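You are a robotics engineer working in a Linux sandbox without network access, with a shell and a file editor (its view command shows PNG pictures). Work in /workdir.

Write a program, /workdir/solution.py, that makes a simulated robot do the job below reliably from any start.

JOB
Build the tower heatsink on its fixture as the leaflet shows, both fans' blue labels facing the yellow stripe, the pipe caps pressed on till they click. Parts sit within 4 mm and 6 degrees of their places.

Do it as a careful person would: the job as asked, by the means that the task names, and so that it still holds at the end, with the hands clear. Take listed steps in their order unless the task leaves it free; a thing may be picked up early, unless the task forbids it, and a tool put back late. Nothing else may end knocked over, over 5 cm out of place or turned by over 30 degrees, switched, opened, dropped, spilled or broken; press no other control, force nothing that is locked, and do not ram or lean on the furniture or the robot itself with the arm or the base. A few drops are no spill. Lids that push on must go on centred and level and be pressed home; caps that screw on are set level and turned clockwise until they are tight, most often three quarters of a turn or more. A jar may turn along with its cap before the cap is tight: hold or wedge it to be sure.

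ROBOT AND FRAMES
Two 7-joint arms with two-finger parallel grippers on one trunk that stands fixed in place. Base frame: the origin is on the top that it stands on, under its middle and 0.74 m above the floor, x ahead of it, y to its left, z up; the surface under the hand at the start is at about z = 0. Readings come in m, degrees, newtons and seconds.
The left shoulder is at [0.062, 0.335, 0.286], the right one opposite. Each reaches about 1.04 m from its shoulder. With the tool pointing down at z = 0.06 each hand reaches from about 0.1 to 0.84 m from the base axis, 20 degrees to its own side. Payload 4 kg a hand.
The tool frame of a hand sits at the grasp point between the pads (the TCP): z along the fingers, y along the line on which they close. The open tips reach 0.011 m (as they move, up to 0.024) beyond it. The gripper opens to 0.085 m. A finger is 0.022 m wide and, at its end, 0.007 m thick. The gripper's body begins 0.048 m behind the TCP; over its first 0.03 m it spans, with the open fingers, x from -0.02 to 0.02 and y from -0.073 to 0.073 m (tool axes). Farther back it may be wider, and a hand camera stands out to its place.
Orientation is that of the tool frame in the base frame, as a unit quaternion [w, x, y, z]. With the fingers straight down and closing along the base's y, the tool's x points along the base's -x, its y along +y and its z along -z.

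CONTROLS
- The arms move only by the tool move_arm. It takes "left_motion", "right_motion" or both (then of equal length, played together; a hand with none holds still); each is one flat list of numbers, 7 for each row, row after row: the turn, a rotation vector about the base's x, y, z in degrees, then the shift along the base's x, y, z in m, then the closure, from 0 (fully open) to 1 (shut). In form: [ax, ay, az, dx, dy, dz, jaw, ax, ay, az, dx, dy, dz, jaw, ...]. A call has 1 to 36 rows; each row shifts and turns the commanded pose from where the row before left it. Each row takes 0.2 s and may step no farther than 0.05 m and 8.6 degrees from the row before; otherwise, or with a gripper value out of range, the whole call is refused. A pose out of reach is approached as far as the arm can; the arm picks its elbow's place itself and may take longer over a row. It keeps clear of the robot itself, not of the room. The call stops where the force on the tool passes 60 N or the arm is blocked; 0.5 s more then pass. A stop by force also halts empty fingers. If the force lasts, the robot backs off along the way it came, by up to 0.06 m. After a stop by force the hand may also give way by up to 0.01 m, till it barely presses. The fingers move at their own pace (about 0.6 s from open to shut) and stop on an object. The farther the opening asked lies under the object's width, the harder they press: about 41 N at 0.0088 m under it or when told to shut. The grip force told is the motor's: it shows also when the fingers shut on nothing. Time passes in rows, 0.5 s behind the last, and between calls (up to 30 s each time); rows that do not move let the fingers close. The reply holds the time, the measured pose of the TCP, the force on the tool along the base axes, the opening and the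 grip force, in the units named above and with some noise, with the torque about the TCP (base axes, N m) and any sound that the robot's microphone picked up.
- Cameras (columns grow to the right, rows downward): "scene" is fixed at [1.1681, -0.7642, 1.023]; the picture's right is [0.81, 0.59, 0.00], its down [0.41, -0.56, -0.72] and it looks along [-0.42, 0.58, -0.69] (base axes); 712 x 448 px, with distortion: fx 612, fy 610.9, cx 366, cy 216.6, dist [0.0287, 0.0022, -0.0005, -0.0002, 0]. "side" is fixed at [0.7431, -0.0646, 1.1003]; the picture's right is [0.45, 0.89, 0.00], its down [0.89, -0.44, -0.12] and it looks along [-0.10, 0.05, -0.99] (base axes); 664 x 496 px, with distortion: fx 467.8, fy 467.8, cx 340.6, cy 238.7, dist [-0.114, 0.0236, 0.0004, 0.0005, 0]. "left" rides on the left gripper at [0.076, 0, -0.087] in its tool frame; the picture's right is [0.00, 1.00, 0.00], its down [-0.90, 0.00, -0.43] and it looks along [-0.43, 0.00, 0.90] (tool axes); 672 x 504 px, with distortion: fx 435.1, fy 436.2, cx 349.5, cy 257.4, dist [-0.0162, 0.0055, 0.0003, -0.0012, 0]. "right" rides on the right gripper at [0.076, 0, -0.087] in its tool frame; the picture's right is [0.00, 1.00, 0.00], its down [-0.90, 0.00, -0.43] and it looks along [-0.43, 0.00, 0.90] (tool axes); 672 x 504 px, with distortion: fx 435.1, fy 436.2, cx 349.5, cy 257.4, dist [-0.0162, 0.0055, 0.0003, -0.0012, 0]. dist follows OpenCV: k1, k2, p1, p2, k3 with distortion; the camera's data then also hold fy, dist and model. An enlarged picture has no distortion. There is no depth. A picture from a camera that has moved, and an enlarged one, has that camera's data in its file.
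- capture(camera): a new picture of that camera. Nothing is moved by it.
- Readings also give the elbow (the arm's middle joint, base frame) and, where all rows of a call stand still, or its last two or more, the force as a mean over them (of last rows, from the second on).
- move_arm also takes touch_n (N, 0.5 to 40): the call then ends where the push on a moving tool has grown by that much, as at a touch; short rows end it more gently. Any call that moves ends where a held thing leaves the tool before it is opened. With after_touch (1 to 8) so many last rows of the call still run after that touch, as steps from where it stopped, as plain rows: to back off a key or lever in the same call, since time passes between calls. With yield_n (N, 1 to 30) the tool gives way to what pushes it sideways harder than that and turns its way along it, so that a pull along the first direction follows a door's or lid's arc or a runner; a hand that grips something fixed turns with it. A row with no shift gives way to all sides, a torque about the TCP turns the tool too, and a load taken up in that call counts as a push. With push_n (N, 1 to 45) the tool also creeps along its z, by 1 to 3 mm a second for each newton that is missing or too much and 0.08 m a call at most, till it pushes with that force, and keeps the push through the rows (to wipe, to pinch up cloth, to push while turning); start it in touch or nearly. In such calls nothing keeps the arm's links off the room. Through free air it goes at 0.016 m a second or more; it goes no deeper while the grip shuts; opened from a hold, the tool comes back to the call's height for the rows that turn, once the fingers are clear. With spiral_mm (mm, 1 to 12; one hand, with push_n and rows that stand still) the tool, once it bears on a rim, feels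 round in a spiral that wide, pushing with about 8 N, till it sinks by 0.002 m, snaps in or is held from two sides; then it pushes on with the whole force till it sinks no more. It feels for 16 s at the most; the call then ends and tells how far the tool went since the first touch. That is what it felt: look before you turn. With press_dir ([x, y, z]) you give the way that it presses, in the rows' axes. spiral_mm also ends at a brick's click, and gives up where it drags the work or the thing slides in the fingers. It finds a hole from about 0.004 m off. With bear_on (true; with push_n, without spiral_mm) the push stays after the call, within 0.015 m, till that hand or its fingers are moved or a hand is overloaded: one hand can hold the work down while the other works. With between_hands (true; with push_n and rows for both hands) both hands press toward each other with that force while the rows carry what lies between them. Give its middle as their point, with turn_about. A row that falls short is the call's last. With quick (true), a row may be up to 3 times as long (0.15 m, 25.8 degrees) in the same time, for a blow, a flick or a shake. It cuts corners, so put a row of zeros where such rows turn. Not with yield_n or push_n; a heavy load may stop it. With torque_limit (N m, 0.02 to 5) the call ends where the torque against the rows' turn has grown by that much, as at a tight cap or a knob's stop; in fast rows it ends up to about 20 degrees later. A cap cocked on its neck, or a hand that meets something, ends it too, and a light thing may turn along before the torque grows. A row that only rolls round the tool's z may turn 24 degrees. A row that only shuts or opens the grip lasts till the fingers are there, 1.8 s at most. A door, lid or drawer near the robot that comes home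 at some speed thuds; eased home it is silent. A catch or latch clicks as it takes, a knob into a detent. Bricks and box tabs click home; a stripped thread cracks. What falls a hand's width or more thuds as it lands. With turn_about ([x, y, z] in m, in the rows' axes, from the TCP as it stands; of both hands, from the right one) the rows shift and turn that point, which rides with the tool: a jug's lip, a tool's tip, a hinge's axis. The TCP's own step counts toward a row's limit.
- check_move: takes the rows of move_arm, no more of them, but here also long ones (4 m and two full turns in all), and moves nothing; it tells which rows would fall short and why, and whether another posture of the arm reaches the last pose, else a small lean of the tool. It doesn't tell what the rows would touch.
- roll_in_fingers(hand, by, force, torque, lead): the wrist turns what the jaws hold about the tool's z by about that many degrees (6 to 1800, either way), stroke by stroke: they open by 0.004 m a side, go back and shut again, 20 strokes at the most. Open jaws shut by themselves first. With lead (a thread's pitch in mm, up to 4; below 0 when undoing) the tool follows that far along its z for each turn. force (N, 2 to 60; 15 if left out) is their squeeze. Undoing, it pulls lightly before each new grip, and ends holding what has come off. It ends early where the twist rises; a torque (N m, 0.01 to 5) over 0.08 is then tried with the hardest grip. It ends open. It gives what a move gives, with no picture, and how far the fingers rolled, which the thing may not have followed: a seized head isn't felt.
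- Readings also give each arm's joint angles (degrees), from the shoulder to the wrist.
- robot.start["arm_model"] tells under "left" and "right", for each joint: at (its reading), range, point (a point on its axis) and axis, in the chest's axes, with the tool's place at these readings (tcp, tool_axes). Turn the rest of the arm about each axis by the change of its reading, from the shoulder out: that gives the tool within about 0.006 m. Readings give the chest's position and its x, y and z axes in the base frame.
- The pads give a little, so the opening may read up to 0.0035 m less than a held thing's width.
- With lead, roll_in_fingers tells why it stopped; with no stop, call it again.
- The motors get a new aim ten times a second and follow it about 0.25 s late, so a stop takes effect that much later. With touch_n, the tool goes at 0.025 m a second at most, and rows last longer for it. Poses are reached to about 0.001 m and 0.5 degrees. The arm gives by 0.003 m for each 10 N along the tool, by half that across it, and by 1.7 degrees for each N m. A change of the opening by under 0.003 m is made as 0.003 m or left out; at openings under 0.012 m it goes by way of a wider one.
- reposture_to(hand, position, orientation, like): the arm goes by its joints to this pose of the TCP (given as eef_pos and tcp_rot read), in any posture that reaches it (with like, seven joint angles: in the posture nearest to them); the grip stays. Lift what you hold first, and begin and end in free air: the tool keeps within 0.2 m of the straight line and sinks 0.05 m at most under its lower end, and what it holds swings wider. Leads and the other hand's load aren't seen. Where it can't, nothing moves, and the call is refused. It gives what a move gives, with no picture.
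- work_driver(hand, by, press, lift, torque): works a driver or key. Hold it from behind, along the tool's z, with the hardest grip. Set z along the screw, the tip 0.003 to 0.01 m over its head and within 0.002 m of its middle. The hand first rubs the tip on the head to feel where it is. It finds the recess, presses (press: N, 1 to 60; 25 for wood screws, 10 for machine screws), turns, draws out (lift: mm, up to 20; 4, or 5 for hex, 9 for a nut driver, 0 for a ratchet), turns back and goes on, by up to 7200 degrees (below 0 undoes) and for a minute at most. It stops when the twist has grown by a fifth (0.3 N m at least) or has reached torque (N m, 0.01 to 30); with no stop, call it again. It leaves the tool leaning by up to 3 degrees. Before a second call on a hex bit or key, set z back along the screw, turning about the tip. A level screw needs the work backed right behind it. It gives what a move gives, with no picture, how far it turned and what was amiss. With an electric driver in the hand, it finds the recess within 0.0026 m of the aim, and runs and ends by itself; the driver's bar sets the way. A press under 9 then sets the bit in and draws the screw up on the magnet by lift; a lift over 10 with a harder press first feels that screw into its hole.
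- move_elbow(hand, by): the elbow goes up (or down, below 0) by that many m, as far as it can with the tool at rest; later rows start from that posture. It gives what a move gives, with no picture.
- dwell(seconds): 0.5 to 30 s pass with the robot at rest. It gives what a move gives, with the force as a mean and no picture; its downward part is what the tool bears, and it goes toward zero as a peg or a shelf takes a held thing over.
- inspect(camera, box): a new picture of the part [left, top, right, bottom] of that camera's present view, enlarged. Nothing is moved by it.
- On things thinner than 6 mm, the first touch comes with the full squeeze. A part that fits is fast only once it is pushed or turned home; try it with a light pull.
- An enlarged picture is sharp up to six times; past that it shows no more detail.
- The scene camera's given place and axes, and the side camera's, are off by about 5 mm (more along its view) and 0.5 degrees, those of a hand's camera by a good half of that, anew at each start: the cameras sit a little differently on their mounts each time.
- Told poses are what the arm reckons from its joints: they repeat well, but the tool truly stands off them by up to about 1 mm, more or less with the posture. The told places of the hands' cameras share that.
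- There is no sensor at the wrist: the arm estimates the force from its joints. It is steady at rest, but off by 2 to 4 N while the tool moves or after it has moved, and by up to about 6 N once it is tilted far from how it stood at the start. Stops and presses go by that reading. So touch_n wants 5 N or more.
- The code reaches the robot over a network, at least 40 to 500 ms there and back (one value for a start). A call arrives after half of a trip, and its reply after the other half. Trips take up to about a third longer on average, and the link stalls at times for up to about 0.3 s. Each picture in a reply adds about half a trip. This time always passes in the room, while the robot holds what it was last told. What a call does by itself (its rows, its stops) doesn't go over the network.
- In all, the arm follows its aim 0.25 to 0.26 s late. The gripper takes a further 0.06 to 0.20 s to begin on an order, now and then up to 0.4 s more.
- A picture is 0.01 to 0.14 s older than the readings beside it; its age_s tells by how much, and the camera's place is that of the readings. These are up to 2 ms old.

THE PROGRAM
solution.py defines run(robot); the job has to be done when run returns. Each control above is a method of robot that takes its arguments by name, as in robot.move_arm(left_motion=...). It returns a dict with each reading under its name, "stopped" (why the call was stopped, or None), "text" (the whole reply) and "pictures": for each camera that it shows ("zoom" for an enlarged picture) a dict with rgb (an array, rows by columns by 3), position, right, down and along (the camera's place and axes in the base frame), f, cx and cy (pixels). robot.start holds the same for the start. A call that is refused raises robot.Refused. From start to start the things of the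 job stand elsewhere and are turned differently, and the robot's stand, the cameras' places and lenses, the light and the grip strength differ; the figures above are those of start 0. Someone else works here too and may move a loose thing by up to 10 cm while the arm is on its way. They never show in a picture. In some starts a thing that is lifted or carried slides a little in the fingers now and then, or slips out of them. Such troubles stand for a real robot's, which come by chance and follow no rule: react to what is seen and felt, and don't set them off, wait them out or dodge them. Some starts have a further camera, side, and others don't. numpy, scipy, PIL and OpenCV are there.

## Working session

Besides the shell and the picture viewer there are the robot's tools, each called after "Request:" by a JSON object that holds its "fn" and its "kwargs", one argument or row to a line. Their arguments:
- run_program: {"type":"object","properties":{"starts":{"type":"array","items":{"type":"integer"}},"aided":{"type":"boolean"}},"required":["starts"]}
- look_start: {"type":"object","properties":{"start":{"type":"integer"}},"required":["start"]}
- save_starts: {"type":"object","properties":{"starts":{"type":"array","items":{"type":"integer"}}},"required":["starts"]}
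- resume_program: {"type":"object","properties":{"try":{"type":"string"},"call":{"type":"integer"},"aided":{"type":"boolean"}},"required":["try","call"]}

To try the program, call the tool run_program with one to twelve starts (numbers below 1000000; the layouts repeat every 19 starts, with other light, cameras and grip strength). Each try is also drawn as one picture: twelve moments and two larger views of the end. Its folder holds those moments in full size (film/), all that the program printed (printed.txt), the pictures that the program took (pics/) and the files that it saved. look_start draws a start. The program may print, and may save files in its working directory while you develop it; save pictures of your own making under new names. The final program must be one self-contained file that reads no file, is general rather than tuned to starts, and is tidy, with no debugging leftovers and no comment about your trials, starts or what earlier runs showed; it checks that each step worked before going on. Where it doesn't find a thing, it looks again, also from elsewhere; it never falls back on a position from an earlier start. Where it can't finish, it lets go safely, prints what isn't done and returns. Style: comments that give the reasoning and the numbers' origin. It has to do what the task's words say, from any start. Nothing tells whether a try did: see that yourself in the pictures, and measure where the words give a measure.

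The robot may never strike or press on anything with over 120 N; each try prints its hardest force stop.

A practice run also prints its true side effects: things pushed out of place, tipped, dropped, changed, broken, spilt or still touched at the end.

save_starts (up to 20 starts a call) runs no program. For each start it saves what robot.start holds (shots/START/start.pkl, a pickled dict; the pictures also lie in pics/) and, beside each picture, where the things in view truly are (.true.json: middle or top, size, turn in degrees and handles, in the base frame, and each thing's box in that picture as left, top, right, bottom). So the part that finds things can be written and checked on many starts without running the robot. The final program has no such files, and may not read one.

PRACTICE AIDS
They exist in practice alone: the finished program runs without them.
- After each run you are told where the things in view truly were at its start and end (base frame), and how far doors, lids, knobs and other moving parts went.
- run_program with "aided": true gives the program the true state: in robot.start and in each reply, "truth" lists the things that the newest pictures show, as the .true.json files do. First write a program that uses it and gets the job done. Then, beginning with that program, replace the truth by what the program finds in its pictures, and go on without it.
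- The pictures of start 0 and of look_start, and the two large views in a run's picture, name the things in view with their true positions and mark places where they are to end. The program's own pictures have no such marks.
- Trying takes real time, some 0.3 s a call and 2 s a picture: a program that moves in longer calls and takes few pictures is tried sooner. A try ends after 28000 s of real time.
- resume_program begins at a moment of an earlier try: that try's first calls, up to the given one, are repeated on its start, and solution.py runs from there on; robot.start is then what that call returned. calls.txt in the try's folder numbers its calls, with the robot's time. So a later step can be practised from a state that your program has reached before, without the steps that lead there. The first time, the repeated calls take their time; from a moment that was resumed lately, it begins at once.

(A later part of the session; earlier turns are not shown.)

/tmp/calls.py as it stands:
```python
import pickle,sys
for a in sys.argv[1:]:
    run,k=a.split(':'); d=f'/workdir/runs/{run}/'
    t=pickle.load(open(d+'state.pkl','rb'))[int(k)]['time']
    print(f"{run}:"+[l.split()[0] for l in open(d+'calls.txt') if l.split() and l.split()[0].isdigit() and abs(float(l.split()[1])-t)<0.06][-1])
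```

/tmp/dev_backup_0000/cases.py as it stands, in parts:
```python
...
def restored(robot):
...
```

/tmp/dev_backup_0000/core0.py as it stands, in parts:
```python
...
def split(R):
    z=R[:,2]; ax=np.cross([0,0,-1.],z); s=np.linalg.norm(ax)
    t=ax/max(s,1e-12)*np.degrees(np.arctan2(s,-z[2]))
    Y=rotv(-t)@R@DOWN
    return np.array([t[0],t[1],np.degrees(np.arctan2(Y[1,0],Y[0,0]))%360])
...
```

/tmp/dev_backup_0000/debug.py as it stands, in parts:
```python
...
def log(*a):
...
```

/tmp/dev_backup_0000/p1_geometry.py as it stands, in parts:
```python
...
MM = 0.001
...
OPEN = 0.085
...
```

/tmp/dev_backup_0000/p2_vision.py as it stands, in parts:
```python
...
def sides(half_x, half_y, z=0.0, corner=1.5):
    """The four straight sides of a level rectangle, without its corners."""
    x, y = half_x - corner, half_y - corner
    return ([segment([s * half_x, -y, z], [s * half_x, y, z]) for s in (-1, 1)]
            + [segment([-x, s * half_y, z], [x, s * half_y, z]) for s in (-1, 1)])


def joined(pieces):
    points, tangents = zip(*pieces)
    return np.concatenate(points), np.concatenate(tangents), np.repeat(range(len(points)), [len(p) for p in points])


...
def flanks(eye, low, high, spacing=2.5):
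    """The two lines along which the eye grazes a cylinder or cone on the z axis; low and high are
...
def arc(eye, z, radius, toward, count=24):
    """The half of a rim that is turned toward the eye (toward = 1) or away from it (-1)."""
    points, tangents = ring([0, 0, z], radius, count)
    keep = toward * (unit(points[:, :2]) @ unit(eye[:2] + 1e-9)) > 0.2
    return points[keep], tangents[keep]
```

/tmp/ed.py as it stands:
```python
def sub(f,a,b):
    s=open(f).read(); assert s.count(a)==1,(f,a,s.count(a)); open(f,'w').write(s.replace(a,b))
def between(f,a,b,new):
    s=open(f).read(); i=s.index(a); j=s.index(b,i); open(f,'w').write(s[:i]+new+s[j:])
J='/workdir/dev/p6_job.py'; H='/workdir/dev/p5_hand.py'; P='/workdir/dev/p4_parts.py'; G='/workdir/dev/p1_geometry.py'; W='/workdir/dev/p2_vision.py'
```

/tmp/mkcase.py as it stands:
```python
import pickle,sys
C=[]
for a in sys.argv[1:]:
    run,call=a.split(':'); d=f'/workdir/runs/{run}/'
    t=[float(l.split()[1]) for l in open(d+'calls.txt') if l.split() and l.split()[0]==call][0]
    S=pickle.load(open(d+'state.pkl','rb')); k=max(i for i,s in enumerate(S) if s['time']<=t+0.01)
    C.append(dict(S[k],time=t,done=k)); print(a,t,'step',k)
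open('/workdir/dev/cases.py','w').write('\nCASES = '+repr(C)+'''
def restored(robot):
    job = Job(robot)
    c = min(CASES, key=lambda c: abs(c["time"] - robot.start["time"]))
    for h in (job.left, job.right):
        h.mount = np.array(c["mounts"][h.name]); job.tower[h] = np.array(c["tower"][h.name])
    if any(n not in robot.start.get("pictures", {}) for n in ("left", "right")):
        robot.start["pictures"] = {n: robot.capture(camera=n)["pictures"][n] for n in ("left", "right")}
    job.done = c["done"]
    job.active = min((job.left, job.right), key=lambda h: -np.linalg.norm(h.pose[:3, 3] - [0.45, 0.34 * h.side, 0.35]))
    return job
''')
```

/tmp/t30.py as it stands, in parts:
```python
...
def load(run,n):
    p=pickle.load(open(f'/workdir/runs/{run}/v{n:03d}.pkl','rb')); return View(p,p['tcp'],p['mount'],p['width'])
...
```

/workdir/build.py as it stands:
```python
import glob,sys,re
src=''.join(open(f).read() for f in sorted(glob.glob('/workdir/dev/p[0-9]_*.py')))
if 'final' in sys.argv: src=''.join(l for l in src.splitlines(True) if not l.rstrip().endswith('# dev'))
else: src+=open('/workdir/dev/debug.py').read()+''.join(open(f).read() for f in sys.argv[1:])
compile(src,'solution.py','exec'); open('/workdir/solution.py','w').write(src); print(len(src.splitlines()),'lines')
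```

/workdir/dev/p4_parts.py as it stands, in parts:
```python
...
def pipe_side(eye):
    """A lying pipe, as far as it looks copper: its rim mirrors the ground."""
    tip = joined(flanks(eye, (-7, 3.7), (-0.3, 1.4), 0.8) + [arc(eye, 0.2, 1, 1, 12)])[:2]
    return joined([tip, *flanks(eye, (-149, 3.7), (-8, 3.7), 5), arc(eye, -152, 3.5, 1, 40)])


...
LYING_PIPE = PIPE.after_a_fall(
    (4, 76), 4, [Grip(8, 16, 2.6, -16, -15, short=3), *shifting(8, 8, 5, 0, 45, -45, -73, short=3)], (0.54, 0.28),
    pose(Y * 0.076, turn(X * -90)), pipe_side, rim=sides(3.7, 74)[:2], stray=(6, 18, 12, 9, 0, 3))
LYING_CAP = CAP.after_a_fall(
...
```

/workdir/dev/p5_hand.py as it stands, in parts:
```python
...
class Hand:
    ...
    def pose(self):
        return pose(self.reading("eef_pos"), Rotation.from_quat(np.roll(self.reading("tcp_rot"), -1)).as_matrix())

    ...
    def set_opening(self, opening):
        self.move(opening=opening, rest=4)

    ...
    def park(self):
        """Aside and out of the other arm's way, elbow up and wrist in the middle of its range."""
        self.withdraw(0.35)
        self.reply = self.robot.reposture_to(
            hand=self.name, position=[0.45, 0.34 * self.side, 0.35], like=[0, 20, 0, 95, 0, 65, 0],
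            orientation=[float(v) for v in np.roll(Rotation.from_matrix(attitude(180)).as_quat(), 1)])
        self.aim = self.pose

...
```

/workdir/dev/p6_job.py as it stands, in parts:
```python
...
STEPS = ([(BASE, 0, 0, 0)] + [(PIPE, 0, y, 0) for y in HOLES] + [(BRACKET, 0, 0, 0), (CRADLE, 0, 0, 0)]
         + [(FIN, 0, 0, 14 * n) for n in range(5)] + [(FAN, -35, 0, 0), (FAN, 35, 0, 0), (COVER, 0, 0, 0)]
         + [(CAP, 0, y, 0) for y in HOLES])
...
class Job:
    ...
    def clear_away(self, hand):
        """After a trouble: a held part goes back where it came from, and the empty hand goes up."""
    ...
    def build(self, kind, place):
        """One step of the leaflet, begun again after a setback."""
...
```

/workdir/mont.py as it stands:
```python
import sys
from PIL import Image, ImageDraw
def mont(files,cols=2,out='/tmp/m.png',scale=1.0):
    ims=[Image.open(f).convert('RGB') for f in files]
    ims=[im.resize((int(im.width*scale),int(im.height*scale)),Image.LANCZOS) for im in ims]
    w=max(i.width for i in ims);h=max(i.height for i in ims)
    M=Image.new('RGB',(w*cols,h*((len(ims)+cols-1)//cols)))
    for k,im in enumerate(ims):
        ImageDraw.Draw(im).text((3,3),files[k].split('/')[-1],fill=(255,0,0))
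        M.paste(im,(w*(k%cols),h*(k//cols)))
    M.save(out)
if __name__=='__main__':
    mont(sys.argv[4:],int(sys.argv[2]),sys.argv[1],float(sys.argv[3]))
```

```bash
cd /workdir && cat > /tmp/e2.py <<'EOF'
exec(open('/tmp/ed.py').read())
sub(P,'''    tip = joined(flanks(eye, (-7, 3.7), (-0.3, 1.4), 0.8) + [arc(eye, 0.2, 1, 1, 12)])[:2]
    return joined([tip, *flanks(eye, (-149, 3.7), (-8, 3.7), 5), arc(eye, -152, 3.5, 1, 40)])''','''    tip = joined(flanks(eye, (-7, 3.5), (-0.3, 1.4), 0.8) + [arc(eye, 0.2, 1, 1, 12)])[:2]
    return joined([tip, *flanks(eye, (-149, 3.5), (-8, 3.5), 5), arc(eye, -151.3, 3.3, 1, 40)])''')
sub(P,"(0.54, 0.28),","(0.54, 0.4),")
sub(P,"rim=sides(3.7, 74)[:2]","rim=sides(3.5, 74)[:2]")
EOF
python3 /tmp/e2.py; grep -nE "DROP|TROUBLE|^----" runs/060_start101/log.txt | cut -c1-150 | head -20; grep -nE "DROP|TROUBLE|^----" runs/060_start102/log.txt | cut -c1-150 | head; python3 - <<'EOF'
import re
for run in ('060_start101','060_start102','060_start107'):
    L=open(f'/workdir/runs/{run}/log.txt').read().split('\n')
    for i,l in enumerate(L):
        if l.startswith('DROP'): print(run,l[:100]); print('   ',L[i-1][:100]); print('   ',L[i+2][:100])
EOF
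sed -n 60,75p runs/060_start102/calls.txt
```

```text
33:---- base block [0, 0, 0] 107.7
62:---- heat pipe [0, 33, 0] 159.5
78:DROP heat pipe 0.92 from [ 519.6 -329.8  158. ] at [479.9  33.7 190.1] 
79:TROUBLE dropped on purpose [479.9  33.7 190.1 127.2 127.4   0. ]
121:TROUBLE the heat pipe had to be set down for a better grip [ 355.    -1.3   64.6 -127.1  127.1   -0.2]
160:---- heat pipe [0, 11, 0] 405.0
177:DROP heat pipe 0.67 from [ 519.6 -290.   158. ] at [475.9  10.7 225.9]  thud
178:TROUBLE dropped on purpose [ 475.9   10.7  225.9 -127.4 -127.    -0. ]
229:---- heat pipe [0, -11, 0] 546.5
246:DROP heat pipe 0.71 from [ 519.6 -409.9  158. ] at [465.3 -11.2 262.9]  thud
247:TROUBLE dropped on purpose [465.3 -11.2 262.9 126.9 127.3  -0.9]
482:---- heat pipe [0, -33, 0] 1159.1
33:---- base block [0, 0, 0] 108.1
60:---- heat pipe [0, 33, 0] 157.9
75:DROP heat pipe 0.69 from [ 570.4 -369.8  158. ] at [538.   32.3 263.6]  thud
76:TROUBLE dropped on purpose [538.   32.3 263.6 127.2 126.9   0.5]
261:---- heat pipe [0, 11, 0] 540.7
271:DROP heat pipe 0.85 from [ 570.5 -289.6  158. ] at [526.6   9.3 190.2] 
272:TROUBLE dropped on purpose [526.6   9.3 190.2 127.6 126.7   0.4]
322:TROUBLE the heat pipe had to be set down for a better grip [ 404.5    0.3   64.6 -127.7 -126.6   -0.2]
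426:---- heat pipe [0, -11, 0] 921.7
545:DROP heat pipe 0.73 from [403.8 -74.5   7.6] at [512.3 -32.2 295.9]  thud
060_start101 DROP heat pipe 0.92 from [ 519.6 -329.8  158. ] at [479.9  33.7 190.1] 
          mv r 187.8 [ 519.1 -329.9  176.7] d [-0.5 -0.1  0.7] F [-0.1  0.3 -2.3] w 8.0 q [-6 28 -9 95  
          mv r 195.7 [480.   33.2 250.5] d [ 0.1 -0.5  0.5] F [ 0.6 -0.7 -2.4] w 0.0 q [ 34  37 -14  66 
060_start101 DROP heat pipe 0.67 from [ 519.6 -290.   158. ] at [475.9  10.7 225.9]  thud
          mv r 435.9 [ 519.7 -289.8  176.7] d [0.1 0.2 0.7] F [ 1.1 -0.3 -0.7] w 8.0 q [-14  31 -29  94 
          mv r 442.0 [475.6  11.  251.1] d [-0.3  0.3  1.1] F [-0.9 -0.5 -3.5] w 0.0 q [ 23  37 -32  70 
060_start101 DROP heat pipe 0.71 from [ 519.6 -409.9  158. ] at [465.3 -11.2 262.9]  thud
          mv r 577.3 [ 519.4 -409.7  176.6] d [-0.2  0.2  0.6] F [ 1.6 -0.8 -1.2] w 8.0 q [-14  29  -6  
          mv r 584.0 [465.9 -11.  282.2] d [ 0.6  0.2 -0.7] F [ 1.2  0.9 -3.6] w 0.0 q [ 30  31 -14  70 
060_start102 DROP heat pipe 0.69 from [ 570.4 -369.8  158. ] at [538.   32.3 263.6]  thud
          mv r 185.0 [ 570.6 -369.6  176.5] d [0.2 0.2 0.5] F [ 0.2 -0.1 -0.6] w 8.0 q [-11  34 -10  84 
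          mv r 191.7 [538.1  32.5 282.7] d [ 0.1  0.2 -0.9] F [-1.3 -0.7 -0.7] w 0.0 q [ 32  43 -13  48 
060_start102 DROP heat pipe 0.85 from [ 570.5 -289.6  158. ] at [526.6   9.3 190.2] 
          mv r 558.7 [ 570.3 -289.3  176.7] d [-0.2  0.3  0.7] F [-0.5 -0.1 -0.6] w 8.0 q [ -6  35 -18  
          mv r 565.8 [526.2  10.3 250.5] d [-0.4  1.   0.5] F [-0.1 -0.4 -1.1] w 0.0 q [ 27  41 -19  60 
060_start102 DROP heat pipe 0.73 from [403.8 -74.5   7.6] at [512.3 -32.2 295.9]  thud
          mv r 1156.5 [404.2 -20.   56.6] d [ 0.2 -0.2  0.8] F [-0.9 -0.1 -0.1] w 7.6 q [  12   42  -35 
          mv r 1169.5 [512.3 -32.1 316.1] d [0.  0.1 0.2] F [-2.   0.9  1.1] w 0.0 q [ -36   91 -112  10
060_start107 DROP heat pipe 0.43 from [ 571.1 -330.2  158. ] at [527.2  13.2 334. ] 
          mv r 397.8 [ 570.8 -330.   177.3] d [-0.3  0.2  1.3] F [-0.8  0.9  0.1] w 8.0 q [ 0 34  0 85  
          mv r 403.8 [527.5  12.8 354.3] d [ 0.3 -0.4  0.3] F [ 1.2 -1.7  0.1] w 0.0 q [ 35  40  -3  39 
60 145.1 s inspect
61 146.4 s move_arm
62 149.6 s move_arm
63 152.0 s move_arm
64 153.8 s move_arm
65 156.1 s move_arm
66 157.9 s move_arm
67 158.1 s inspect
68 164.3 s move_arm
69 164.5 s capture
70 171.2 s move_arm
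71 171.3 s inspect
72 173.4 s move_arm
73 175.6 s move_arm
74 175.8 s inspect
75 177.2 s move_arm
```

```bash
cd /workdir && awk '$2>=578 && $2<=590' runs/060_start101/calls.txt; awk '$2>=186 && $2<=196' runs/060_start102/calls.txt; grep -v "      mv" runs/060_start107/log.txt | cut -c1-150 | sed -n 1,50p
```

```text
232 582.8 s move_arm
233 584.0 s move_arm
234 586.1 s move_arm
235 587.4 s move_arm
236 589.0 s move_arm
237 589.2 s inspect
79 190.5 s move_arm
80 191.7 s move_arm
81 194.0 s move_arm
82 195.2 s move_arm
cal left 6 [-0.4 -1.2 -3.5  0.2  0.2 -0.4] [550.3   0.9  18.2   0.    0.    0.2] 0.096
cal right 6 [ 0.3 -2.2  6.6  0.5 -0.3  0. ] [551.   -0.2  17.8   0.    0.   -0.2] 0.118
---- base block [0, 0, 0] 106.9
survey base block [19. 42.] [ 636.7 -195.    29.9   -0.    -0.    -0.4] q 1.00/1.00
survey base block [19. 42.] [ 561.6 -219.6   29.8   -0.    -0.     0.1] q 0.75/0.13
survey base block [19. 42.] [ 561.6 -197.6   29.9   -0.     0.    -0.1] q 0.72/0.13
survey base block [19. 42.] [ 562.  -175.7   29.9   -0.     0.    -0.7] q 0.62/0.20
close base block [ 636.  -195.5   30.1   -0.    -0.    -0.2] q 0.99/1.00 #15
close base block [ 643.5 -201.5   30.4   -0.    -0.     1.9] q 0.17/0.00 #16
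askew base block False [ 636.7 -195.    29.9   -0.    -0.    -0.4] 3 [ 658.  -195.9   29.6    0.1    0.2    2.5] q 0.57/0.00 #19
close base block [ 561.9 -214.8   29.6    0.    -0.     0.9] q 0.38/0.08 #20
askew base block False [ 561.6 -219.6   29.8   -0.    -0.     0.1] 3 [ 560.8 -217.8   16.2    0.6    0.1   -0.3] q 0.51/0.20 #23
close base block [ 561.3 -168.7   29.6    0.     0.    -0.3] q 0.43/0.21 #24
askew base block False [ 562.  -175.7   29.9   -0.     0.    -0.7] 3 [ 560.8 -173.    16.1   -0.2    0.3   -0.1] q 0.54/0.33 #27
survey base block [12. 42.] [ 568.5 -307.3   44.     0.    -0.    -0.4] q 0.61/0.33
survey base block [12. 42.] [594.3 -51.5  44.    0.   -0.   -0.1] q 0.60/0.22
survey base block [12. 42.] [529.7 -79.1  44.1   0.    0.   89.9] q 0.56/0.22
survey base block [12. 42.] [ 568.4 -378.    43.9    0.     0.    -0. ] q 0.55/0.22
survey base block [19. 42.] [ 599.2 -166.1   29.8    0.     0.    -0.4] q 0.65/0.70
survey base block [19. 42.] [ 464.3 -355.6   30.1   -0.    -0.    -0.1] q 0.68/0.47
survey base block [19. 42.] [ 464.3 -341.6   30.     0.    -0.    -0.1] q 0.62/0.42
survey base block [19. 42.] [ 567.7 -316.5   30.    -0.     0.    -0.4] q 0.59/0.48
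survey base block [12. 42.] [573.2 -85.   56.1   0.    0.   90.1] q 0.63/0.39
survey base block [12. 42.] [563.2 -85.   56.    0.   -0.   90.1] q 0.60/0.39
survey base block [12. 42.] [592.8 -57.5  56.    0.   -0.   -0.2] q 0.59/0.33
survey base block [12. 42.] [502.3 -55.5  56.1  -0.    0.    0.1] q 0.59/0.22
survey base block [19. 42.] [564.5 -73.   41.9  -0.    0.   90.1] q 0.57/0.58
survey base block [19. 42.] [564.5 -79.4  41.7  -0.    0.   89.7] q 0.57/0.45
survey base block [19. 42.] [574.8 -79.6  41.9  -0.    0.   89.8] q 0.58/0.39
survey base block [19. 42.] [574.8 -72.9  41.9  -0.    0.   89.8] q 0.55/0.48
survey base block [19. 42.] [564.5 -79.4  41.7  -0.    0.   89.7] q 0.35/0.07
survey base block [19. 42.] [580.4 -72.9  42.    0.   -0.   89.6] q 0.33/0.12
survey base block [19. 42.] [564.5 -73.   42.   -0.    0.   90.2] q 0.33/0.00
survey base block [19. 42.] [600.2 -48.   42.1   0.   -0.   -0.3] q 0.29/0.04
sift base block [19. 42.] [ 637.  -151.    30.2    0.    -0.    -0.5] [ 656.8 -151.8   30.5    0.    -0.5    2.6] q 0.58/0.07 #28
sift base block [12. 42.] [ 568.5 -307.3   44.     0.    -0.    -0.4] [ 568.  -318.2   67.     4.2   11.5    0.3] q 0.63/0.33 #29
sift base block [12. 42.] [594.3 -51.5  44.    0.   -0.   -0.1] [590.7 -63.   71.1   1.6  -0.    0.1] q 0.56/0.22 #30
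sift base block [12. 42.] [529.7 -79.1  44.1   0.    0.   89.9] [531.3 -85.7  59.2  11.6 -19.2  87.4] q 0.58/0.33 #31
sift base block [12. 42.] [ 568.4 -378.    43.9    0.     0.    -0. ] [ 568.1 -387.8   36.    19.6    2.3    0.3] q 0.59/0.33 #32
sift base block [12. 42.] [564.7 -79.   44.   -0.   -0.   90.1] [575.  -83.9  55.3  22.1  -5.8  92.2] q 0.57/0.27 #33
sift base block [19. 42.] [ 464.3 -355.6   30.1   -0.    -0.    -0.1] [ 464.1 -341.7   37.4    0.4  -14.    -0.2] q 0.73/0.73 #34
sift base block [19. 42.] [ 599.2 -166.1   29.8    0.     0.    -0.4] [ 597.1 -164.1   15.3   19.6   26.7    5.8] q 0.49/0.07 #35
sift base block [19. 42.] [ 699.2 -286.    30.1    0.    -0.    -0.3] [ 695.3 -283.7   39.4   -0.9    1.3   -0.5] q 0.60/0.27 #36
sift base block [19. 42.] [ 699.4 -236.9   30.1    0.    -0.    -0.2] [ 702.1 -237.7   19.4    5.7   -9.6    1.5] q 0.49/0.20 #37
sift base block [19. 42.] [ 567.7 -316.5   30.    -0.     0.    -0.4] [ 571.5 -316.5    9.9    2.1  -36.5   -0.7] q 0.77/0.93 #38
sift base block [12. 42.] [573.2 -85.   56.1   0.    0.   90.1] [571.4 -93.   72.7  12.   -4.1  91.6] q 0.58/0.30 #39
sift base block [12. 42.] [502.3 -55.5  56.1  -0.    0.    0.1] [498.1 -45.1  35.7   2.   -1.9  -0.5] q 0.60/0.33 #40
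sift base block [19. 42.] [564.5 -73.   41.9  -0.    0.   90.1] [564.6 -70.9  39.1  -4.6   3.   89.3] q 0.64/0.55 #41
sift base block [19. 42.] [506.9 -48.1  42.2  -0.    0.    0.1] [505.1 -49.1  33.6 -11.1   2.7   1.6] q 0.62/0.36 #42
askew base block True [ 567.7 -316.5   30.    -0.     0.    -0.4] 3 [ 567.6 -316.9   21.4    0.   -19.7   -0.2] q 0.47/0.24 #45
```

```bash
cd /workdir && grep -v "      mv" runs/060_start107/log.txt | cut -c1-150 | sed -n 51,85p; ls runs/060_start107 | head -60 | tr '\n' ' '
```

```text
askew base block True [ 464.3 -355.6   30.1   -0.    -0.    -0.1] 3 [ 460.8 -363.5   19.6    3.4   17.1    0.2] q 0.52/0.33 #48
askew base block True [564.5 -73.   41.9  -0.    0.   90.1] 3 [566.3 -60.2  19.9   7.1  -7.4  89.7] q 0.45/0.15 #51
askew base block True [506.9 -48.1  42.2  -0.    0.    0.1] 3 [501.6 -36.9  17.6   0.4   0.6  -0.3] q 0.55/0.17 #54
survey base block [19. 42.] [ 657.9 -172.9   29.8   -0.     0.     2.5] q 1.00/1.00
survey base block [19. 42.] [ 656.9 -150.8   30.     0.     0.     2.6] q 0.64/0.21
survey base block [19. 42.] [ 658.8 -195.    29.9   -0.     0.     2.3] q 0.60/0.00
survey base block [19. 42.] [633.8 161.9  30.    0.    0.    4.7] q 0.48/0.29
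close base block [ 657.5 -173.9   30.1   -0.     0.     2.5] q 0.98/1.00 #56
close base block [ 657.5 -173.9   30.    -0.     0.     2.5] q 1.00/1.00 #57
TROUBLE the base block slipped out of the fingers [551.8   1.1  69.  128.4 126.2   1.1]
seated base block [-0.6 -2.4  0.5 -0.1 -0.  -1.2] q 0.75/1.00 #58
seated base block [ 0.2 -2.7  0.4 -0.1 -0.  -0.1] q 0.75/1.00 #59
---- heat pipe [0, 33, 0] 369.8
survey heat pipe [4. 4.] [ 571.1 -329.8  158.     0.     0.     0. ] q 1.00/1.00
survey heat pipe [4. 4.] [ 571. -290.  158.    0.    0.    0.] q 1.00/1.00
survey heat pipe [4. 4.] [ 571.  -369.8  158.     0.     0.     0. ] q 0.95/1.00
survey heat pipe [4. 4.] [ 571.  -409.9  158.     0.     0.     0. ] q 0.65/0.33
close heat pipe [ 571.1 -330.1  158.     0.     0.     0. ] q 0.96/0.89 #61
close heat pipe [ 571.1 -330.2  158.     0.     0.     0. ] q 0.93/1.00 #62
DROP heat pipe 0.43 from [ 571.1 -330.2  158. ] at [527.2  13.2 334. ] 
TROUBLE dropped on purpose [527.2  13.2 334.  128.9 125.6  -0.4]
seated heat pipe [-3.1 -1.4  0.   0.   0.   0. ] q 0.36/0.18 #63
seated heat pipe [3.5 1.7 0.  0.  0.  0. ] q 0.24/0.12 #64
seated heat pipe [ 0.3 -2.   0.   0.   0.   0. ] q 0.10/0.06 #65
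survey heat pipe [4. 4.] [548.2  10.7 158.    0.    0.    0. ] q 0.33/0.00
survey heat pipe [4. 4.] [550.6  29.4 158.    0.    0.    0. ] q 0.29/0.00
survey heat pipe [4. 4.] [547.6  -5.7 158.    0.    0.    0. ] q 0.24/0.00
survey heat pipe [4. 4.] [549.5  28.6 170.    0.    0.    0. ] q 0.24/0.00
survey heat pipe [4. 4.] [544.5  -4.4 170.    0.    0.    0. ] q 0.17/0.00
survey heat pipe [4. 4.] [547.6  10.8 170.    0.    0.    0. ] q 0.16/0.00
sift heat pipe [ 4. 76.] [412.4 -62.8  10.    0.    0.    4.5] [408.7 -62.4  -1.9  -5.   -0.2   6.6] q 0.98/1.00 #67
askew heat pipe True [412.4 -62.8  10.    0.    0.    4.5] 3 [410.3 -61.6   5.5  -3.4  -0.1   5.9] q 0.76/0.70 #70
close heat pipe [411.2 -61.5   5.5  -3.4  -0.1   5.7] q 0.97/0.97 #71
held heat pipe [-0.   0.4  2.3 -0.2  0.2  0. ] q 0.98/1.00 #72
entry True 10.3 [-2.7 -3.4  1.6]
calls.txt film film.png log.txt o015_close.jpg o016_close.jpg o019_askew.jpg o020_close.jpg o023_askew.jpg o024_close.jpg o027_askew.jpg o028_sift.jpg o029_sift.jpg o030_sift.jpg o031_sift.jpg o032_sift.jpg o033_sift.jpg o034_sift.jpg o035_sift.jpg o036_sift.jpg o037_sift.jpg o038_sift.jpg o039_sift.jpg o040_sift.jpg o041_sift.jpg o042_sift.jpg o045_askew.jpg o048_askew.jpg o051_askew.jpg o054_askew.jpg o056_close.jpg o057_close.jpg o058_seated.jpg o059_seated.jpg o061_close.jpg o062_close.jpg o063_seated.jpg o064_seated.jpg o065_seated.jpg o067_sift.jpg o070_askew.jpg o071_close.jpg o072_held.jpg o073_held.jpg o074_held.jpg o078_askew.jpg o079_close.jpg o082_askew.jpg o083_close.jpg o086_askew.jpg o087_sift.jpg o090_askew.jpg o091_close.jpg o092_held.jpg o093_held.jpg o094_seated.jpg o095_seated.jpg o096_seated.jpg pics printed.txt 
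```

```bash
cd /workdir && python3 /tmp/mkcase.py 060_start101:233 060_start102:80 && cat > /tmp/x.py <<'EOF'

def run(robot):
    job = restored(robot)
    first = [job.active.pose[:3, 3]]
    pick = Job.pick
    Job.pick = lambda self, kind, lost: pick(self, kind, first.pop() if first else lost)
    job.active.set_opening(OPEN)
    try:
        for kind, *place in STEPS[job.done:job.done + 1]:
            log("----", kind.name, place, job.active.reply["time"], job)
            job.build(kind, np.array(place) * MM)
            job.done += 1
    except Trouble as t:
        log("FAILED", t); print("FAILED", t)
    job.clear_away(job.active); job.active.park()
EOF
python3 build.py dev/cases.py /tmp/x.py
```

```text
060_start101:233 584.0 step 3
060_start102:80 191.7 step 1
1595 lines
```

Request:
{"fn": "resume_program", "kwargs": {
  "try": "060_start101",
  "call": 233
}}

```text
start 101: the program ran to its end; ended at 1074 s after 179 calls; force stops 0; side effects: none; picture: runs/061_start101/film.png
truly, at the start (base frame, m): base block middle [0.585, -0.195, 0.018], turned 90.0 degrees; spring bracket middle [0.51, -0.195, 0.021], turned 90.0 degrees; fan cradle middle [0.395, -0.19, 0.021], turned 90.0 degrees; tower fan middle [0.57, 0.35, 0.046], turned 90.0 degrees; tower fan middle [0.485, 0.35, 0.046], turned 90.0 degrees; fin pack middle [0.581, 0.19, 0.013], turned 90.0 degrees; fin pack middle [0.507, 0.19, 0.013], turned 90.0 degrees; fin pack middle [0.433, 0.19, 0.013], turned 90.0 degrees; fin pack middle [0.359, 0.19, 0.013], turned 90.0 degrees; fin pack middle [0.385, 0.35, 0.013], turned 90.0 degrees; top cover middle [0.41, -0.35, 0.015], turned 90.0 degrees; short heat pipe middle [0.52, -0.41, 0.082], turned 90.0 degrees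; short heat pipe middle [0.52, -0.37, 0.082], turned 90.0 degrees; short heat pipe middle [0.52, -0.33, 0.082], turned 90.0 degrees; short heat pipe middle [0.52, -0.29, 0.082], turned 90.0 degrees; pipe cap middle [0.585, -0.41, 0.017], turned 90.0 degrees
truly, at the end (base frame, m): base block middle [0.501, 0.0, 0.03], turned 90.0 degrees; spring bracket middle [0.509, -0.195, 0.021], turned 91.0 degrees; fan cradle middle [0.395, -0.19, 0.021], turned 90.0 degrees; tower fan middle [0.57, 0.35, 0.046], turned 90.0 degrees; tower fan middle [0.485, 0.35, 0.046], turned 90.0 degrees; fin pack middle [0.581, 0.19, 0.013], turned 90.0 degrees; fin pack middle [0.507, 0.19, 0.013], turned 90.0 degrees; fin pack middle [0.433, 0.19, 0.013], turned 90.0 degrees; fin pack middle [0.359, 0.19, 0.013], turned 90.0 degrees; fin pack middle [0.385, 0.35, 0.013], turned 90.0 degrees; top cover middle [0.41, -0.35, 0.015], turned 90.0 degrees; short heat pipe middle [0.501, -0.011, 0.098], turned 79.0 degrees; short heat pipe middle [0.52, -0.37, 0.082], turned 90.0 degrees; short heat pipe middle [0.501, 0.033, 0.098], turned 102.0 degrees; short heat pipe middle [0.501, 0.012, 0.098], turned -56.0 degrees; pipe cap middle [0.585, -0.41, 0.017], turned 90.0 degrees
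Setback: the heat pipe had to be set down for a better grip
Setback: the heat pipe could not be made out in the fingers
```

Request:
{"fn": "resume_program", "kwargs": {
  "try": "060_start102",
  "call": 80
}}

```text
start 102: the program ran to its end; ended at 493 s after 121 calls; force stops 0; side effects: none; picture: runs/062_start102/film.png
truly, at the start (base frame, m): base block middle [0.635, -0.195, 0.018], turned 90.0 degrees; spring bracket middle [0.56, -0.195, 0.021], turned 90.0 degrees; fan cradle middle [0.445, -0.19, 0.021], turned 90.0 degrees; tower fan middle [0.62, 0.362, 0.046], turned 89.0 degrees; tower fan middle [0.535, 0.363, 0.046], turned 89.0 degrees; fin pack middle [0.629, 0.202, 0.013], turned 89.0 degrees; fin pack middle [0.555, 0.203, 0.013], turned 89.0 degrees; fin pack middle [0.481, 0.204, 0.013], turned 89.0 degrees; fin pack middle [0.407, 0.205, 0.013], turned 89.0 degrees; fin pack middle [0.435, 0.365, 0.013], turned 89.0 degrees; top cover middle [0.46, -0.35, 0.015], turned 90.0 degrees; short heat pipe middle [0.57, -0.41, 0.082], turned 90.0 degrees; short heat pipe middle [0.57, -0.37, 0.082], turned 90.0 degrees; short heat pipe middle [0.57, -0.33, 0.082], turned 90.0 degrees; short heat pipe middle [0.57, -0.29, 0.082], turned 90.0 degrees; pipe cap middle [0.635, -0.41, 0.017], turned 90.0 degrees
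truly, at the end (base frame, m): base block middle [0.55, 0.0, 0.03], turned 90.0 degrees; spring bracket middle [0.56, -0.195, 0.021], turned 90.0 degrees; fan cradle middle [0.445, -0.19, 0.021], turned 90.0 degrees; tower fan middle [0.62, 0.362, 0.046], turned 89.0 degrees; tower fan middle [0.535, 0.363, 0.046], turned 89.0 degrees; fin pack middle [0.629, 0.202, 0.013], turned 89.0 degrees; fin pack middle [0.555, 0.203, 0.013], turned 89.0 degrees; fin pack middle [0.481, 0.204, 0.013], turned 89.0 degrees; fin pack middle [0.407, 0.205, 0.013], turned 89.0 degrees; fin pack middle [0.435, 0.365, 0.013], turned 89.0 degrees; top cover middle [0.46, -0.35, 0.015], turned 90.0 degrees; short heat pipe middle [0.57, -0.41, 0.082], turned 90.0 degrees; short heat pipe middle [0.55, 0.033, 0.098], turned 123.0 degrees; short heat pipe middle [0.57, -0.33, 0.082], turned 90.0 degrees; short heat pipe middle [0.57, -0.29, 0.082], turned 90.0 degrees; pipe cap middle [0.635, -0.41, 0.017], turned 90.0 degrees
Setback: the left arm was held up (out of reach)
Setback: the left arm was held up (out of reach)
Setback: the left arm was held up (out of reach)
Setback: the left arm was held up (out of reach)
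Setback: the left arm was held up (out of reach)
Setback: the left arm was held up (out of reach)
Setback: the left arm was held up (out of reach)
Setback: the left arm was held up (out of reach)
Setback: the left arm was held up (out of reach)
Setback: the heat pipe had to be set down for a better grip
```

```bash
cd /workdir && for r in 061_start101 062_start102; do echo == $r; grep -vE "      mv|survey|sift" runs/$r/log.txt | cut -c1-160; done
```

```text
== 061_start101
---- heat pipe [0, -11, 0] 586.6
askew heat pipe True [488.1 -93.5  10.    0.    0.   79.5] 3 [ 484.3  -93.8    4.8    0.5   -0.6 -100.4] q 0.85/0.88 #6
close heat pipe [ 484.4  -93.5    4.8    0.5   -0.6 -100.2] q 0.98/0.98 #7
touched at pick [ 506.5  -98.1   41.4 -176.8   15.7   22. ] [ 506.   -97.4   25.6 -176.6   15.8   22.3]
close heat pipe [ 484.2  -94.2    4.8    0.5   -0.6 -100.1] q 0.97/0.97 #8
touched at pick [484.  -93.4  42.3  16.3 178.8   0. ] [484.  -94.2  23.8  15.8 178.7  -0.1]
close heat pipe [ 484.4  -93.5    4.8    0.5   -0.6 -100.2] q 0.98/0.98 #9
touched at pick [ 484.6  -92.6   42.2 -179.2   15.8   -1.1] [484.2 -93.4  23.8 179.2 -16.    1. ]
close heat pipe [ 484.2  -94.3    4.8    0.5   -0.6 -100.2] q 0.96/0.96 #10
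touched at pick [ 527.  -102.6   29.9   15.9  178.3   -0.2] [ 528.3 -102.2   24.3   15.9  178.7   -0.1]
close heat pipe [ 484.4  -93.4    4.8    0.5   -0.6 -100.2] q 1.00/1.00 #11
touched at pick [439.7 -85.   42.4 179.3 -16.4   1.1] [439.9 -85.4  23.3 179.2 -16.1   1. ]
close heat pipe [ 484.2  -94.3    4.8    0.5   -0.6 -100.1] q 1.00/1.00 #12
touched at pick [439.9 -86.5  42.1  16.  178.8   0.2] [439.7 -86.4  23.3  15.7 178.7  -0.1]
close heat pipe [ 484.4  -93.4    4.8    0.5   -0.6 -100.3] q 0.98/0.98 #13
touched at pick [ 528.6 -102.3   29.8  179.1  -15.8    0.7] [ 528.5 -101.3   24.3  179.2  -16.1    1. ]
close heat pipe [484.2 -94.5   4.8   0.5  -0.6 -99.9] q 0.98/1.00 #14
TROUBLE the heat pipe had to be set down for a better grip [ 353.6   74.5   64.3 -126.8 -127.6    0.2]
askew heat pipe True [354.4  -7.   10.    0.    0.    0. ] 3 [ 353.3    1.     3.7    0.    -1.8 -179.9] q 0.79/0.76 #22
close heat pipe [ 353.8    1.     4.3    0.    -1.8 -179.8] q 0.98/0.98 #23
held heat pipe [ 0.  -0.  -2.4 -0.1  4.   0. ] q 0.50/0.41 #24
held heat pipe [ 0.   0.3  3.  -0.3 -1.  -0. ] q 0.57/0.33 #25
TROUBLE the heat pipe could not be made out in the fingers [428.  -33.3 163.9 -80.9 -80.2 -60.7]
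askew heat pipe True [353.4  45.3  10.    0.    0.    0. ] 3 [ 353.4   38.4    3.2    0.     0.1 -179.9] q 0.94/0.94 #34
close heat pipe [ 353.9   38.4    4.3    0.     0.1 -180. ] q 0.98/0.98 #35
held heat pipe [ 0.  -0.4 -0.5  0.2  0.7  0. ] q 0.95/0.94 #36
entry False 8.1 [-0.4 -0.2 -2.1]
seat True 0.5 [ 0.6 -0.5 -1.6] [-0.1  0.3  0.5  0.2  0.   0. ]
seated heat pipe [-0.1 -0.8  0.   0.   0.   0. ] q 1.00/1.00 #37
== 062_start102
---- heat pipe [0, 33, 0] 194.4
askew heat pipe False [643.1  36.7 158.    0.    0.    0. ] 3 [623.1  42.8 147.7   0.    0.    0. ] q 0.23/0.06 #4
askew heat pipe False [666.4  40.2 158.    0.    0.    0. ] 3 [650.7  39.1 168.4   0.    0.    0. ] q 0.33/0.33 #7
askew heat pipe True [649.9  40.5  10.    0.    0.   94.5] 3 [656.9  40.4  15.7  -8.4   7.8 -85.4] q 0.86/0.84 #13
not reached [ 658.4   53.9  253.8  103.5 -141.8   -3.3] [ 660.4   40.6   34.4    6.5 -169.4    0.6]
not reached [657.   51.6 264.8 147.2 -95.9  -4.2] [660.4  40.6  34.4 178.7   6.8 -16.3]
not reached [ 659.4   96.6  253.3   51.  -164.2   -1.9] [ 704.5   44.    26.2    6.5 -169.4    0.6]
close heat pipe [656.9  40.3  15.7  -8.4   7.8 -84.9] q 0.82/1.00 #14
TROUBLE the heat pipe had to be set down for a better grip [ 402.8   45.5   65.1  126.7 -127.8   -0.4]
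askew heat pipe True [402.2  -3.   10.    0.    0.    0. ] 3 [403.6  -0.3   2.9   0.    1.  179.7] q 0.74/0.68 #19
close heat pipe [403.   -0.3   4.2   0.    1.  179.4] q 0.98/0.98 #20
held heat pipe [ 0.   0.1 -0.1 -0.2  0.   0. ] q 0.99/1.00 #21
entry False 7.2 [-4.   0.9  1.3]
seat True -0.1 [-4.   1.3  2.7] [-0.2  0.1 -0.1  0.3 -0.2 -0.1]
seated heat pipe [-0.3 -0.2  0.   0.   0.   0. ] q 0.87/0.67 #22
```

```bash
cd /workdir && python3 mont.py /tmp/a.png 3 0.9 runs/061_start101/o023_close.jpg runs/061_start101/o024_held.jpg runs/061_start101/o025_held.jpg runs/061_start101/o035_close.jpg runs/061_start101/o036_held.jpg runs/061_start101/o022_askew.jpg; grep -n -A22 "#23" runs/061_start101/log.txt | cut -c1-170
```

```text
122:close heat pipe [ 353.8    1.     4.3    0.    -1.8 -179.8] q 0.98/0.98 #23
123-      mv r 908.5 [353.9 -20.4  42.8] d [-0.   0.  -0.2] F [ 1.2 -2.1 -1.1] w 24.4 q [ 41  36   3 120 -38  20 -94]  
124-      mv r 910.4 [354.4 -20.8  25.8] d [ 0.5 -0.   0.4] F [2.3 0.5 0.9] w 24.4 q [ 39  38   0 120 -39  17 -91] {'touch_n': 9} 
125-      mv r 912.4 [354.4 -21.   26.2] d [ 0.5 -0.2  0.8] F [2.  0.2 2.4] w 8.0 q [ 39  38   0 120 -39  17 -91]  
126-      mv r 914.1 [354.4 -21.4  55.4] d [ 0.5 -0.6  0. ] F [ 1.5  0.4 -0.8] w 8.0 q [ 42  34   5 119 -37  23 -95]  
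127-      mv r 922.0 [414.8 -27.3 294.8] d [-43.6   4.4 146.2] F [ 3.9 -1.2 -4.1] w 7.6 q [ 16  16   7 113 -61  60  40]  
128-      mv r 928.6 [459.2 -30.4 152.9] d [0.8 1.3 4.3] F [ 1.7 -0.4  7.5] w 8.0 q [ -1  54  -2 115 -87  75 168]  
129-held heat pipe [ 0.  -0.  -2.4 -0.1  4.   0. ] q 0.50/0.41 #24
130-      mv r 930.5 [428.  -33.3 163.9] d [-0.4 -1.6 -4.7] F [ 0.6  0.7 -4.5] w 8.0 q [ -1  50  -1 122 -87  74 170]  
131-held heat pipe [ 0.   0.3  3.  -0.3 -1.  -0. ] q 0.57/0.33 #25
132-TROUBLE the heat pipe could not be made out in the fingers [428.  -33.3 163.9 -80.9 -80.2 -60.7]
133-      mv r 935.1 [428.  -33.2 294.9] d [ 0.   0.1 -0.6] F [ 0.6 -0.1 -4.4] w 8.0 q [ -2  30  -2 120 -81  76 148]  
134-      mv r 943.1 [368.6 -23.2 294.3] d [14.8 -2.4 -1.2] F [ 1.8 -0.2 -1.6] w 8.0 q [ 38   9  10 105 -29  57 -68]  
135-      mv r 947.0 [354.1 -20.8 295. ] d [ 0.3 -0.  -0.5] F [ 1.6 -0.5 -3. ] w 8.0 q [  49   11   13   98  -15   64 -121]  
136-      mv r 954.8 [354.4 -20.9 114.9] d [ 0.6 -0.1 54.1] F [ 1.6 -0.3 -0.9] w 8.0 q [  45   26    9  116  -28   33 -105] {'touch_n': 10} 
137-      mv r 958.1 [354.  -20.4  59.8] d [ 0.2  0.4 -1. ] F [ 2.  -0.9 -0.1] w 8.0 q [ 41  33   4 119 -33  23 -98] {'touch_n': 10} 
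138-      mv r 962.6 [353.8 -21.2  27.4] d [ 0.  -0.4 16.6] F [ 2.6  0.  -2. ] w 8.0 q [ 38  38  -1 120 -36  17 -94] {'touch_n': 6} ["stopped in row 19 (right hand): the 
139-      mv r 964.2 [353.8 -21.2  27.3] d [ 0.   0.  -0.1] F [ 2.6 -0.1 -2.5] w 23.6 q [ 38  38  -1 120 -36  17 -94]  
140-      mv r 966.9 [354.2 -29.8  66.3] d [0.3 0.7 0.1] F [ 0.8  1.1 -2.2] w 23.6 q [ 40  32   4 120 -33  24 -97]  
141-      mv r 970.4 [354.4 -28.4 249.4] d [ 0.2  1.4 -0.6] F [ 1.3  0.2 -2.8] w 23.6 q [  50   13   15  105  -17   56 -117]  
142-      mv r 972.2 [354.4 -28.4 249.1] d [ 0.2  1.4 -0.9] F [ 1.2  0.2 -2.8] w 84.8 q [  50   13   15  105  -17   56 -117]  
143-      mv r 978.5 [325.9 -73.4 337.5] d [-0.3  1.6 -1.1] F [-0.2  0.7 -0.6] w 84.8 q [ 62  -2   0 108  25  63 -71]  
144-survey heat pipe [4. 4.] [355.4  46.8 158.    0.    0.    0. ] q 0.56/0.00
```

View /tmp/a.png

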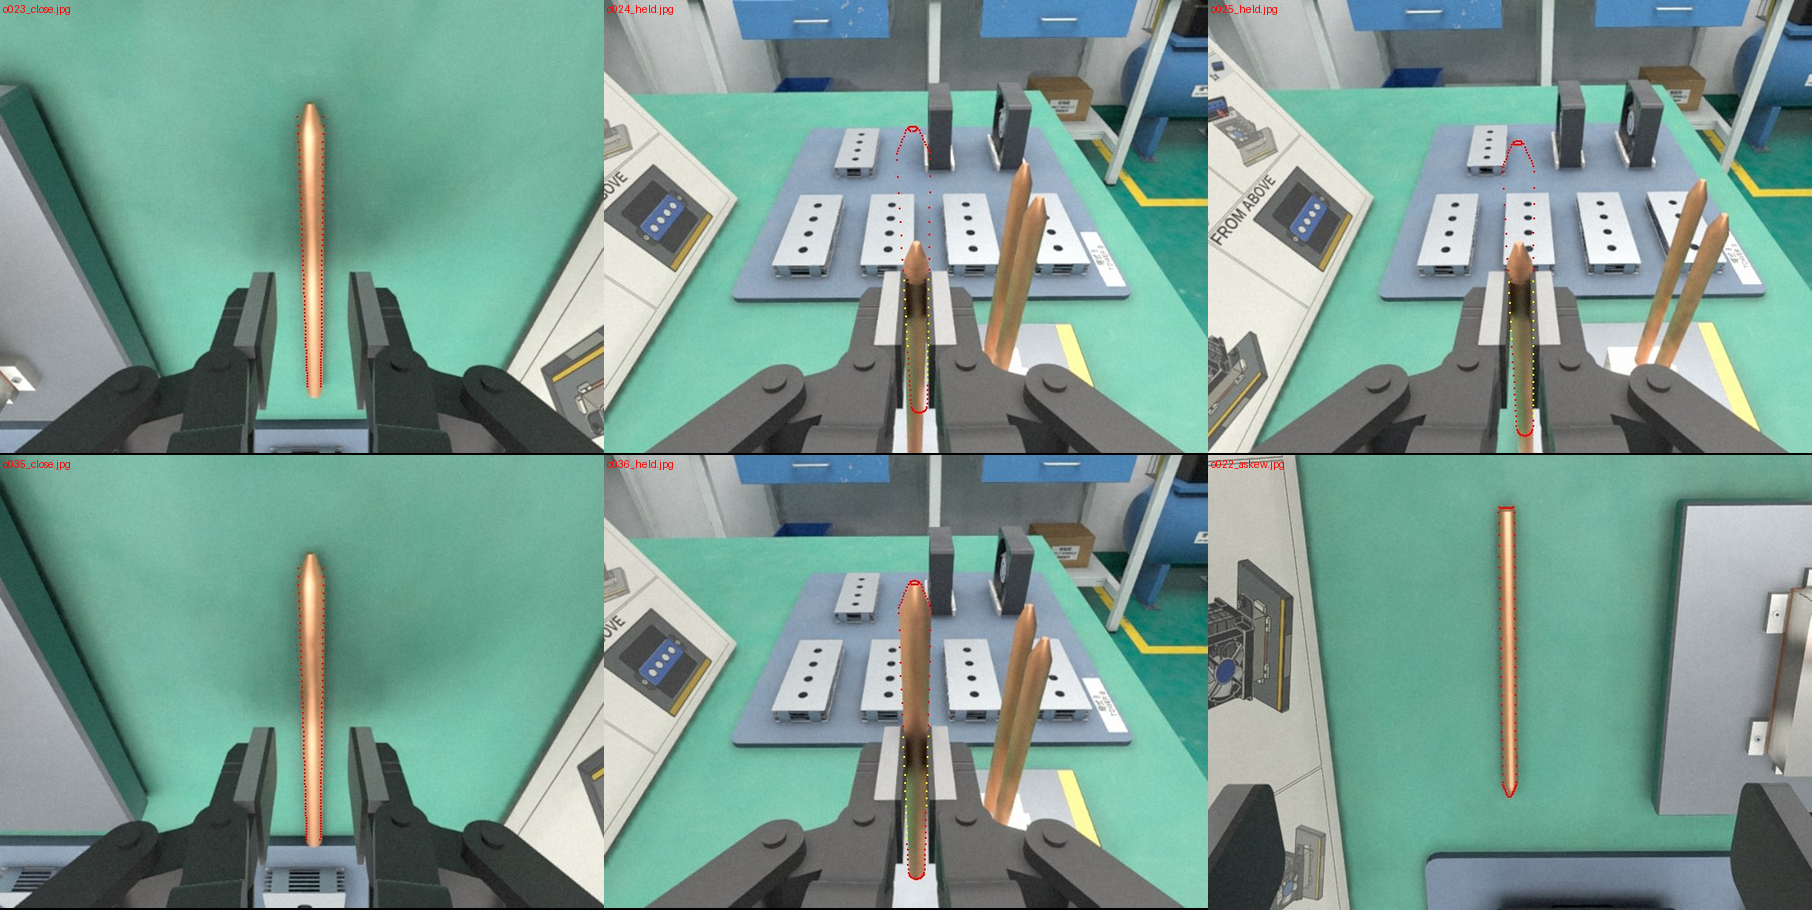

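```bash
cd /workdir && python3 - <<'EOF'
import glob,pickle
for f in sorted(glob.glob('/workdir/runs/*/state.pkl')):
    n=len(pickle.load(open(f,'rb')))
    if n>=16: print(f.split('/')[-2],n,end='; ')
EOF
cat dev/debug.py
```

```text
015_start1 19; 015_start13 19; 015_start14 19; 015_start2 19; 015_start5 19; 015_start7 19; 026_start1 19; 026_start14 19; 026_start5 19; 027_start101 19; 027_start103 19; 027_start104 19; 027_start105 19; 027_start107 19; 027_start108 19; 027_start17 19; 027_start18 19; 034_start11 19; 034_start16 19; 034_start2 19; 034_start7 19; 044_start111 19; 044_start112 19; 044_start113 19; 044_start114 19; 044_start115 19; 044_start116 19; 044_start117 19; 044_start118 19; 044_start120 19; 044_start121 19; 044_start122 19; 047_start123 19; 047_start124 19; 047_start125 19; 047_start126 19; 047_start127 19; 047_start128 19; 047_start129 19; 047_start130 19; 047_start131 19; 047_start132 19; 047_start133 19; 047_start134 19; 055_start135 19; 055_start136 19; 055_start137 19; 055_start138 19; 055_start139 19; 055_start140 19; 055_start141 19; 055_start142 19; 055_start143 19; 055_start144 19; 055_start145 19; 055_start146 19; 060_start147 19; 060_start156 19; 060_start157 19; 

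import pickle
from PIL import Image, ImageDraw
np.set_printoptions(suppress=True, precision=2, linewidth=200)
_N = [0]; _S = []
def six(T): return np.round(np.concatenate([T[:3, 3] * 1e3, turn_vector(T[:3, :3])]), 1)
def quality(f): return f"q {f.support:.2f}/{f.weakest:.2f}"
def log(*a):
    a = list(a)
    if a and isinstance(a[-1], Job):
        j = a.pop(); _S.append(dict(time=a[-1], mounts={h.name: h.mount.tolist() for h in j.tower}, tower={h.name: T.tolist() for h, T in j.tower.items()}, active=j.active.name))
        pickle.dump(_S, open("state.pkl", "wb"))
    if a and isinstance(a[-1], Fit):
        fit, kind, view = a.pop(), a.pop(), a.pop()
        I = Image.fromarray((255 * (view.rgb / 255) ** 0.8).astype(np.uint8)); D = ImageDraw.Draw(I)
        P = apply(fit.pose, fit.outline(apply(inverse(fit.pose), view.eye))[0])
        for (u, v), s in zip(view.project(P), view.sees(P)): D.rectangle([u - .5, v - .5, u + .5, v + .5], fill=(255, 0, 0) if s else (255, 255, 0))
        I.save(f"o{_N[0]:03d}_{a[0]}.jpg", quality=88); a.append(f"#{_N[0]}")
    with open("log.txt", "a") as f: print(*a, file=f)
def log_move(h, options):
    r = h.reply
    extra = [l[:260] for l in r["text"].split("\n") if not l.startswith(("left_", "right_", "time", "chest", "left joints", "right joints"))]
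    with open("log.txt", "a") as f:
        print("      mv", h.name[0], r["time"], h.reading("eef_pos") * 1e3, "d", np.round((h.pose[:3, 3] - h.aim[:3, 3]) * 1e3, 1), "F", h.reading("force"), "w", round(h.width * 1e3, 1),
              "q", np.round(h.reading("joint angles")).astype(int), options or "", extra or "", file=f)
def log_picture(h, p):
    _N[0] += 1
    pickle.dump(dict(p, tcp=h.pose[:3, 3], mount=h.mount, width=h.width), open(f"v{_N[0]:03d}.pkl", "wb"))
```

```bash
cd /workdir && python3 /tmp/calls.py 060_start147:15 060_start156:7 | tee /tmp/c.txt && python3 /tmp/mkcase.py $(cat /tmp/c.txt) && cat > /tmp/x.py <<'EOF'

def run(robot):
    job = restored(robot)
    kind0 = STEPS[job.done][0]
    full = list(kind0.grips)
    lay = Job.lay_ready
    def lay2(self, hand):
        kind0.grips = full
        lay(self, hand)
    Job.lay_ready = lay2
    try:
        for grip in full[-2:]:
            kind0.grips = [grip]
            kind, *place = STEPS[job.done]
            log("----", kind.name, place, job.active.reply["time"], job)
            job.build(kind, np.array(place) * MM)
            job.done += 1
    except Trouble as t:
        log("FAILED", t); print("FAILED", t)
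    job.clear_away(job.active); job.active.park()
EOF
python3 build.py dev/cases.py /tmp/x.py
```

```text
060_start147:363
060_start156:197
060_start147:363 808.4 step 15
060_start156:197 455.1 step 7
1600 lines
```

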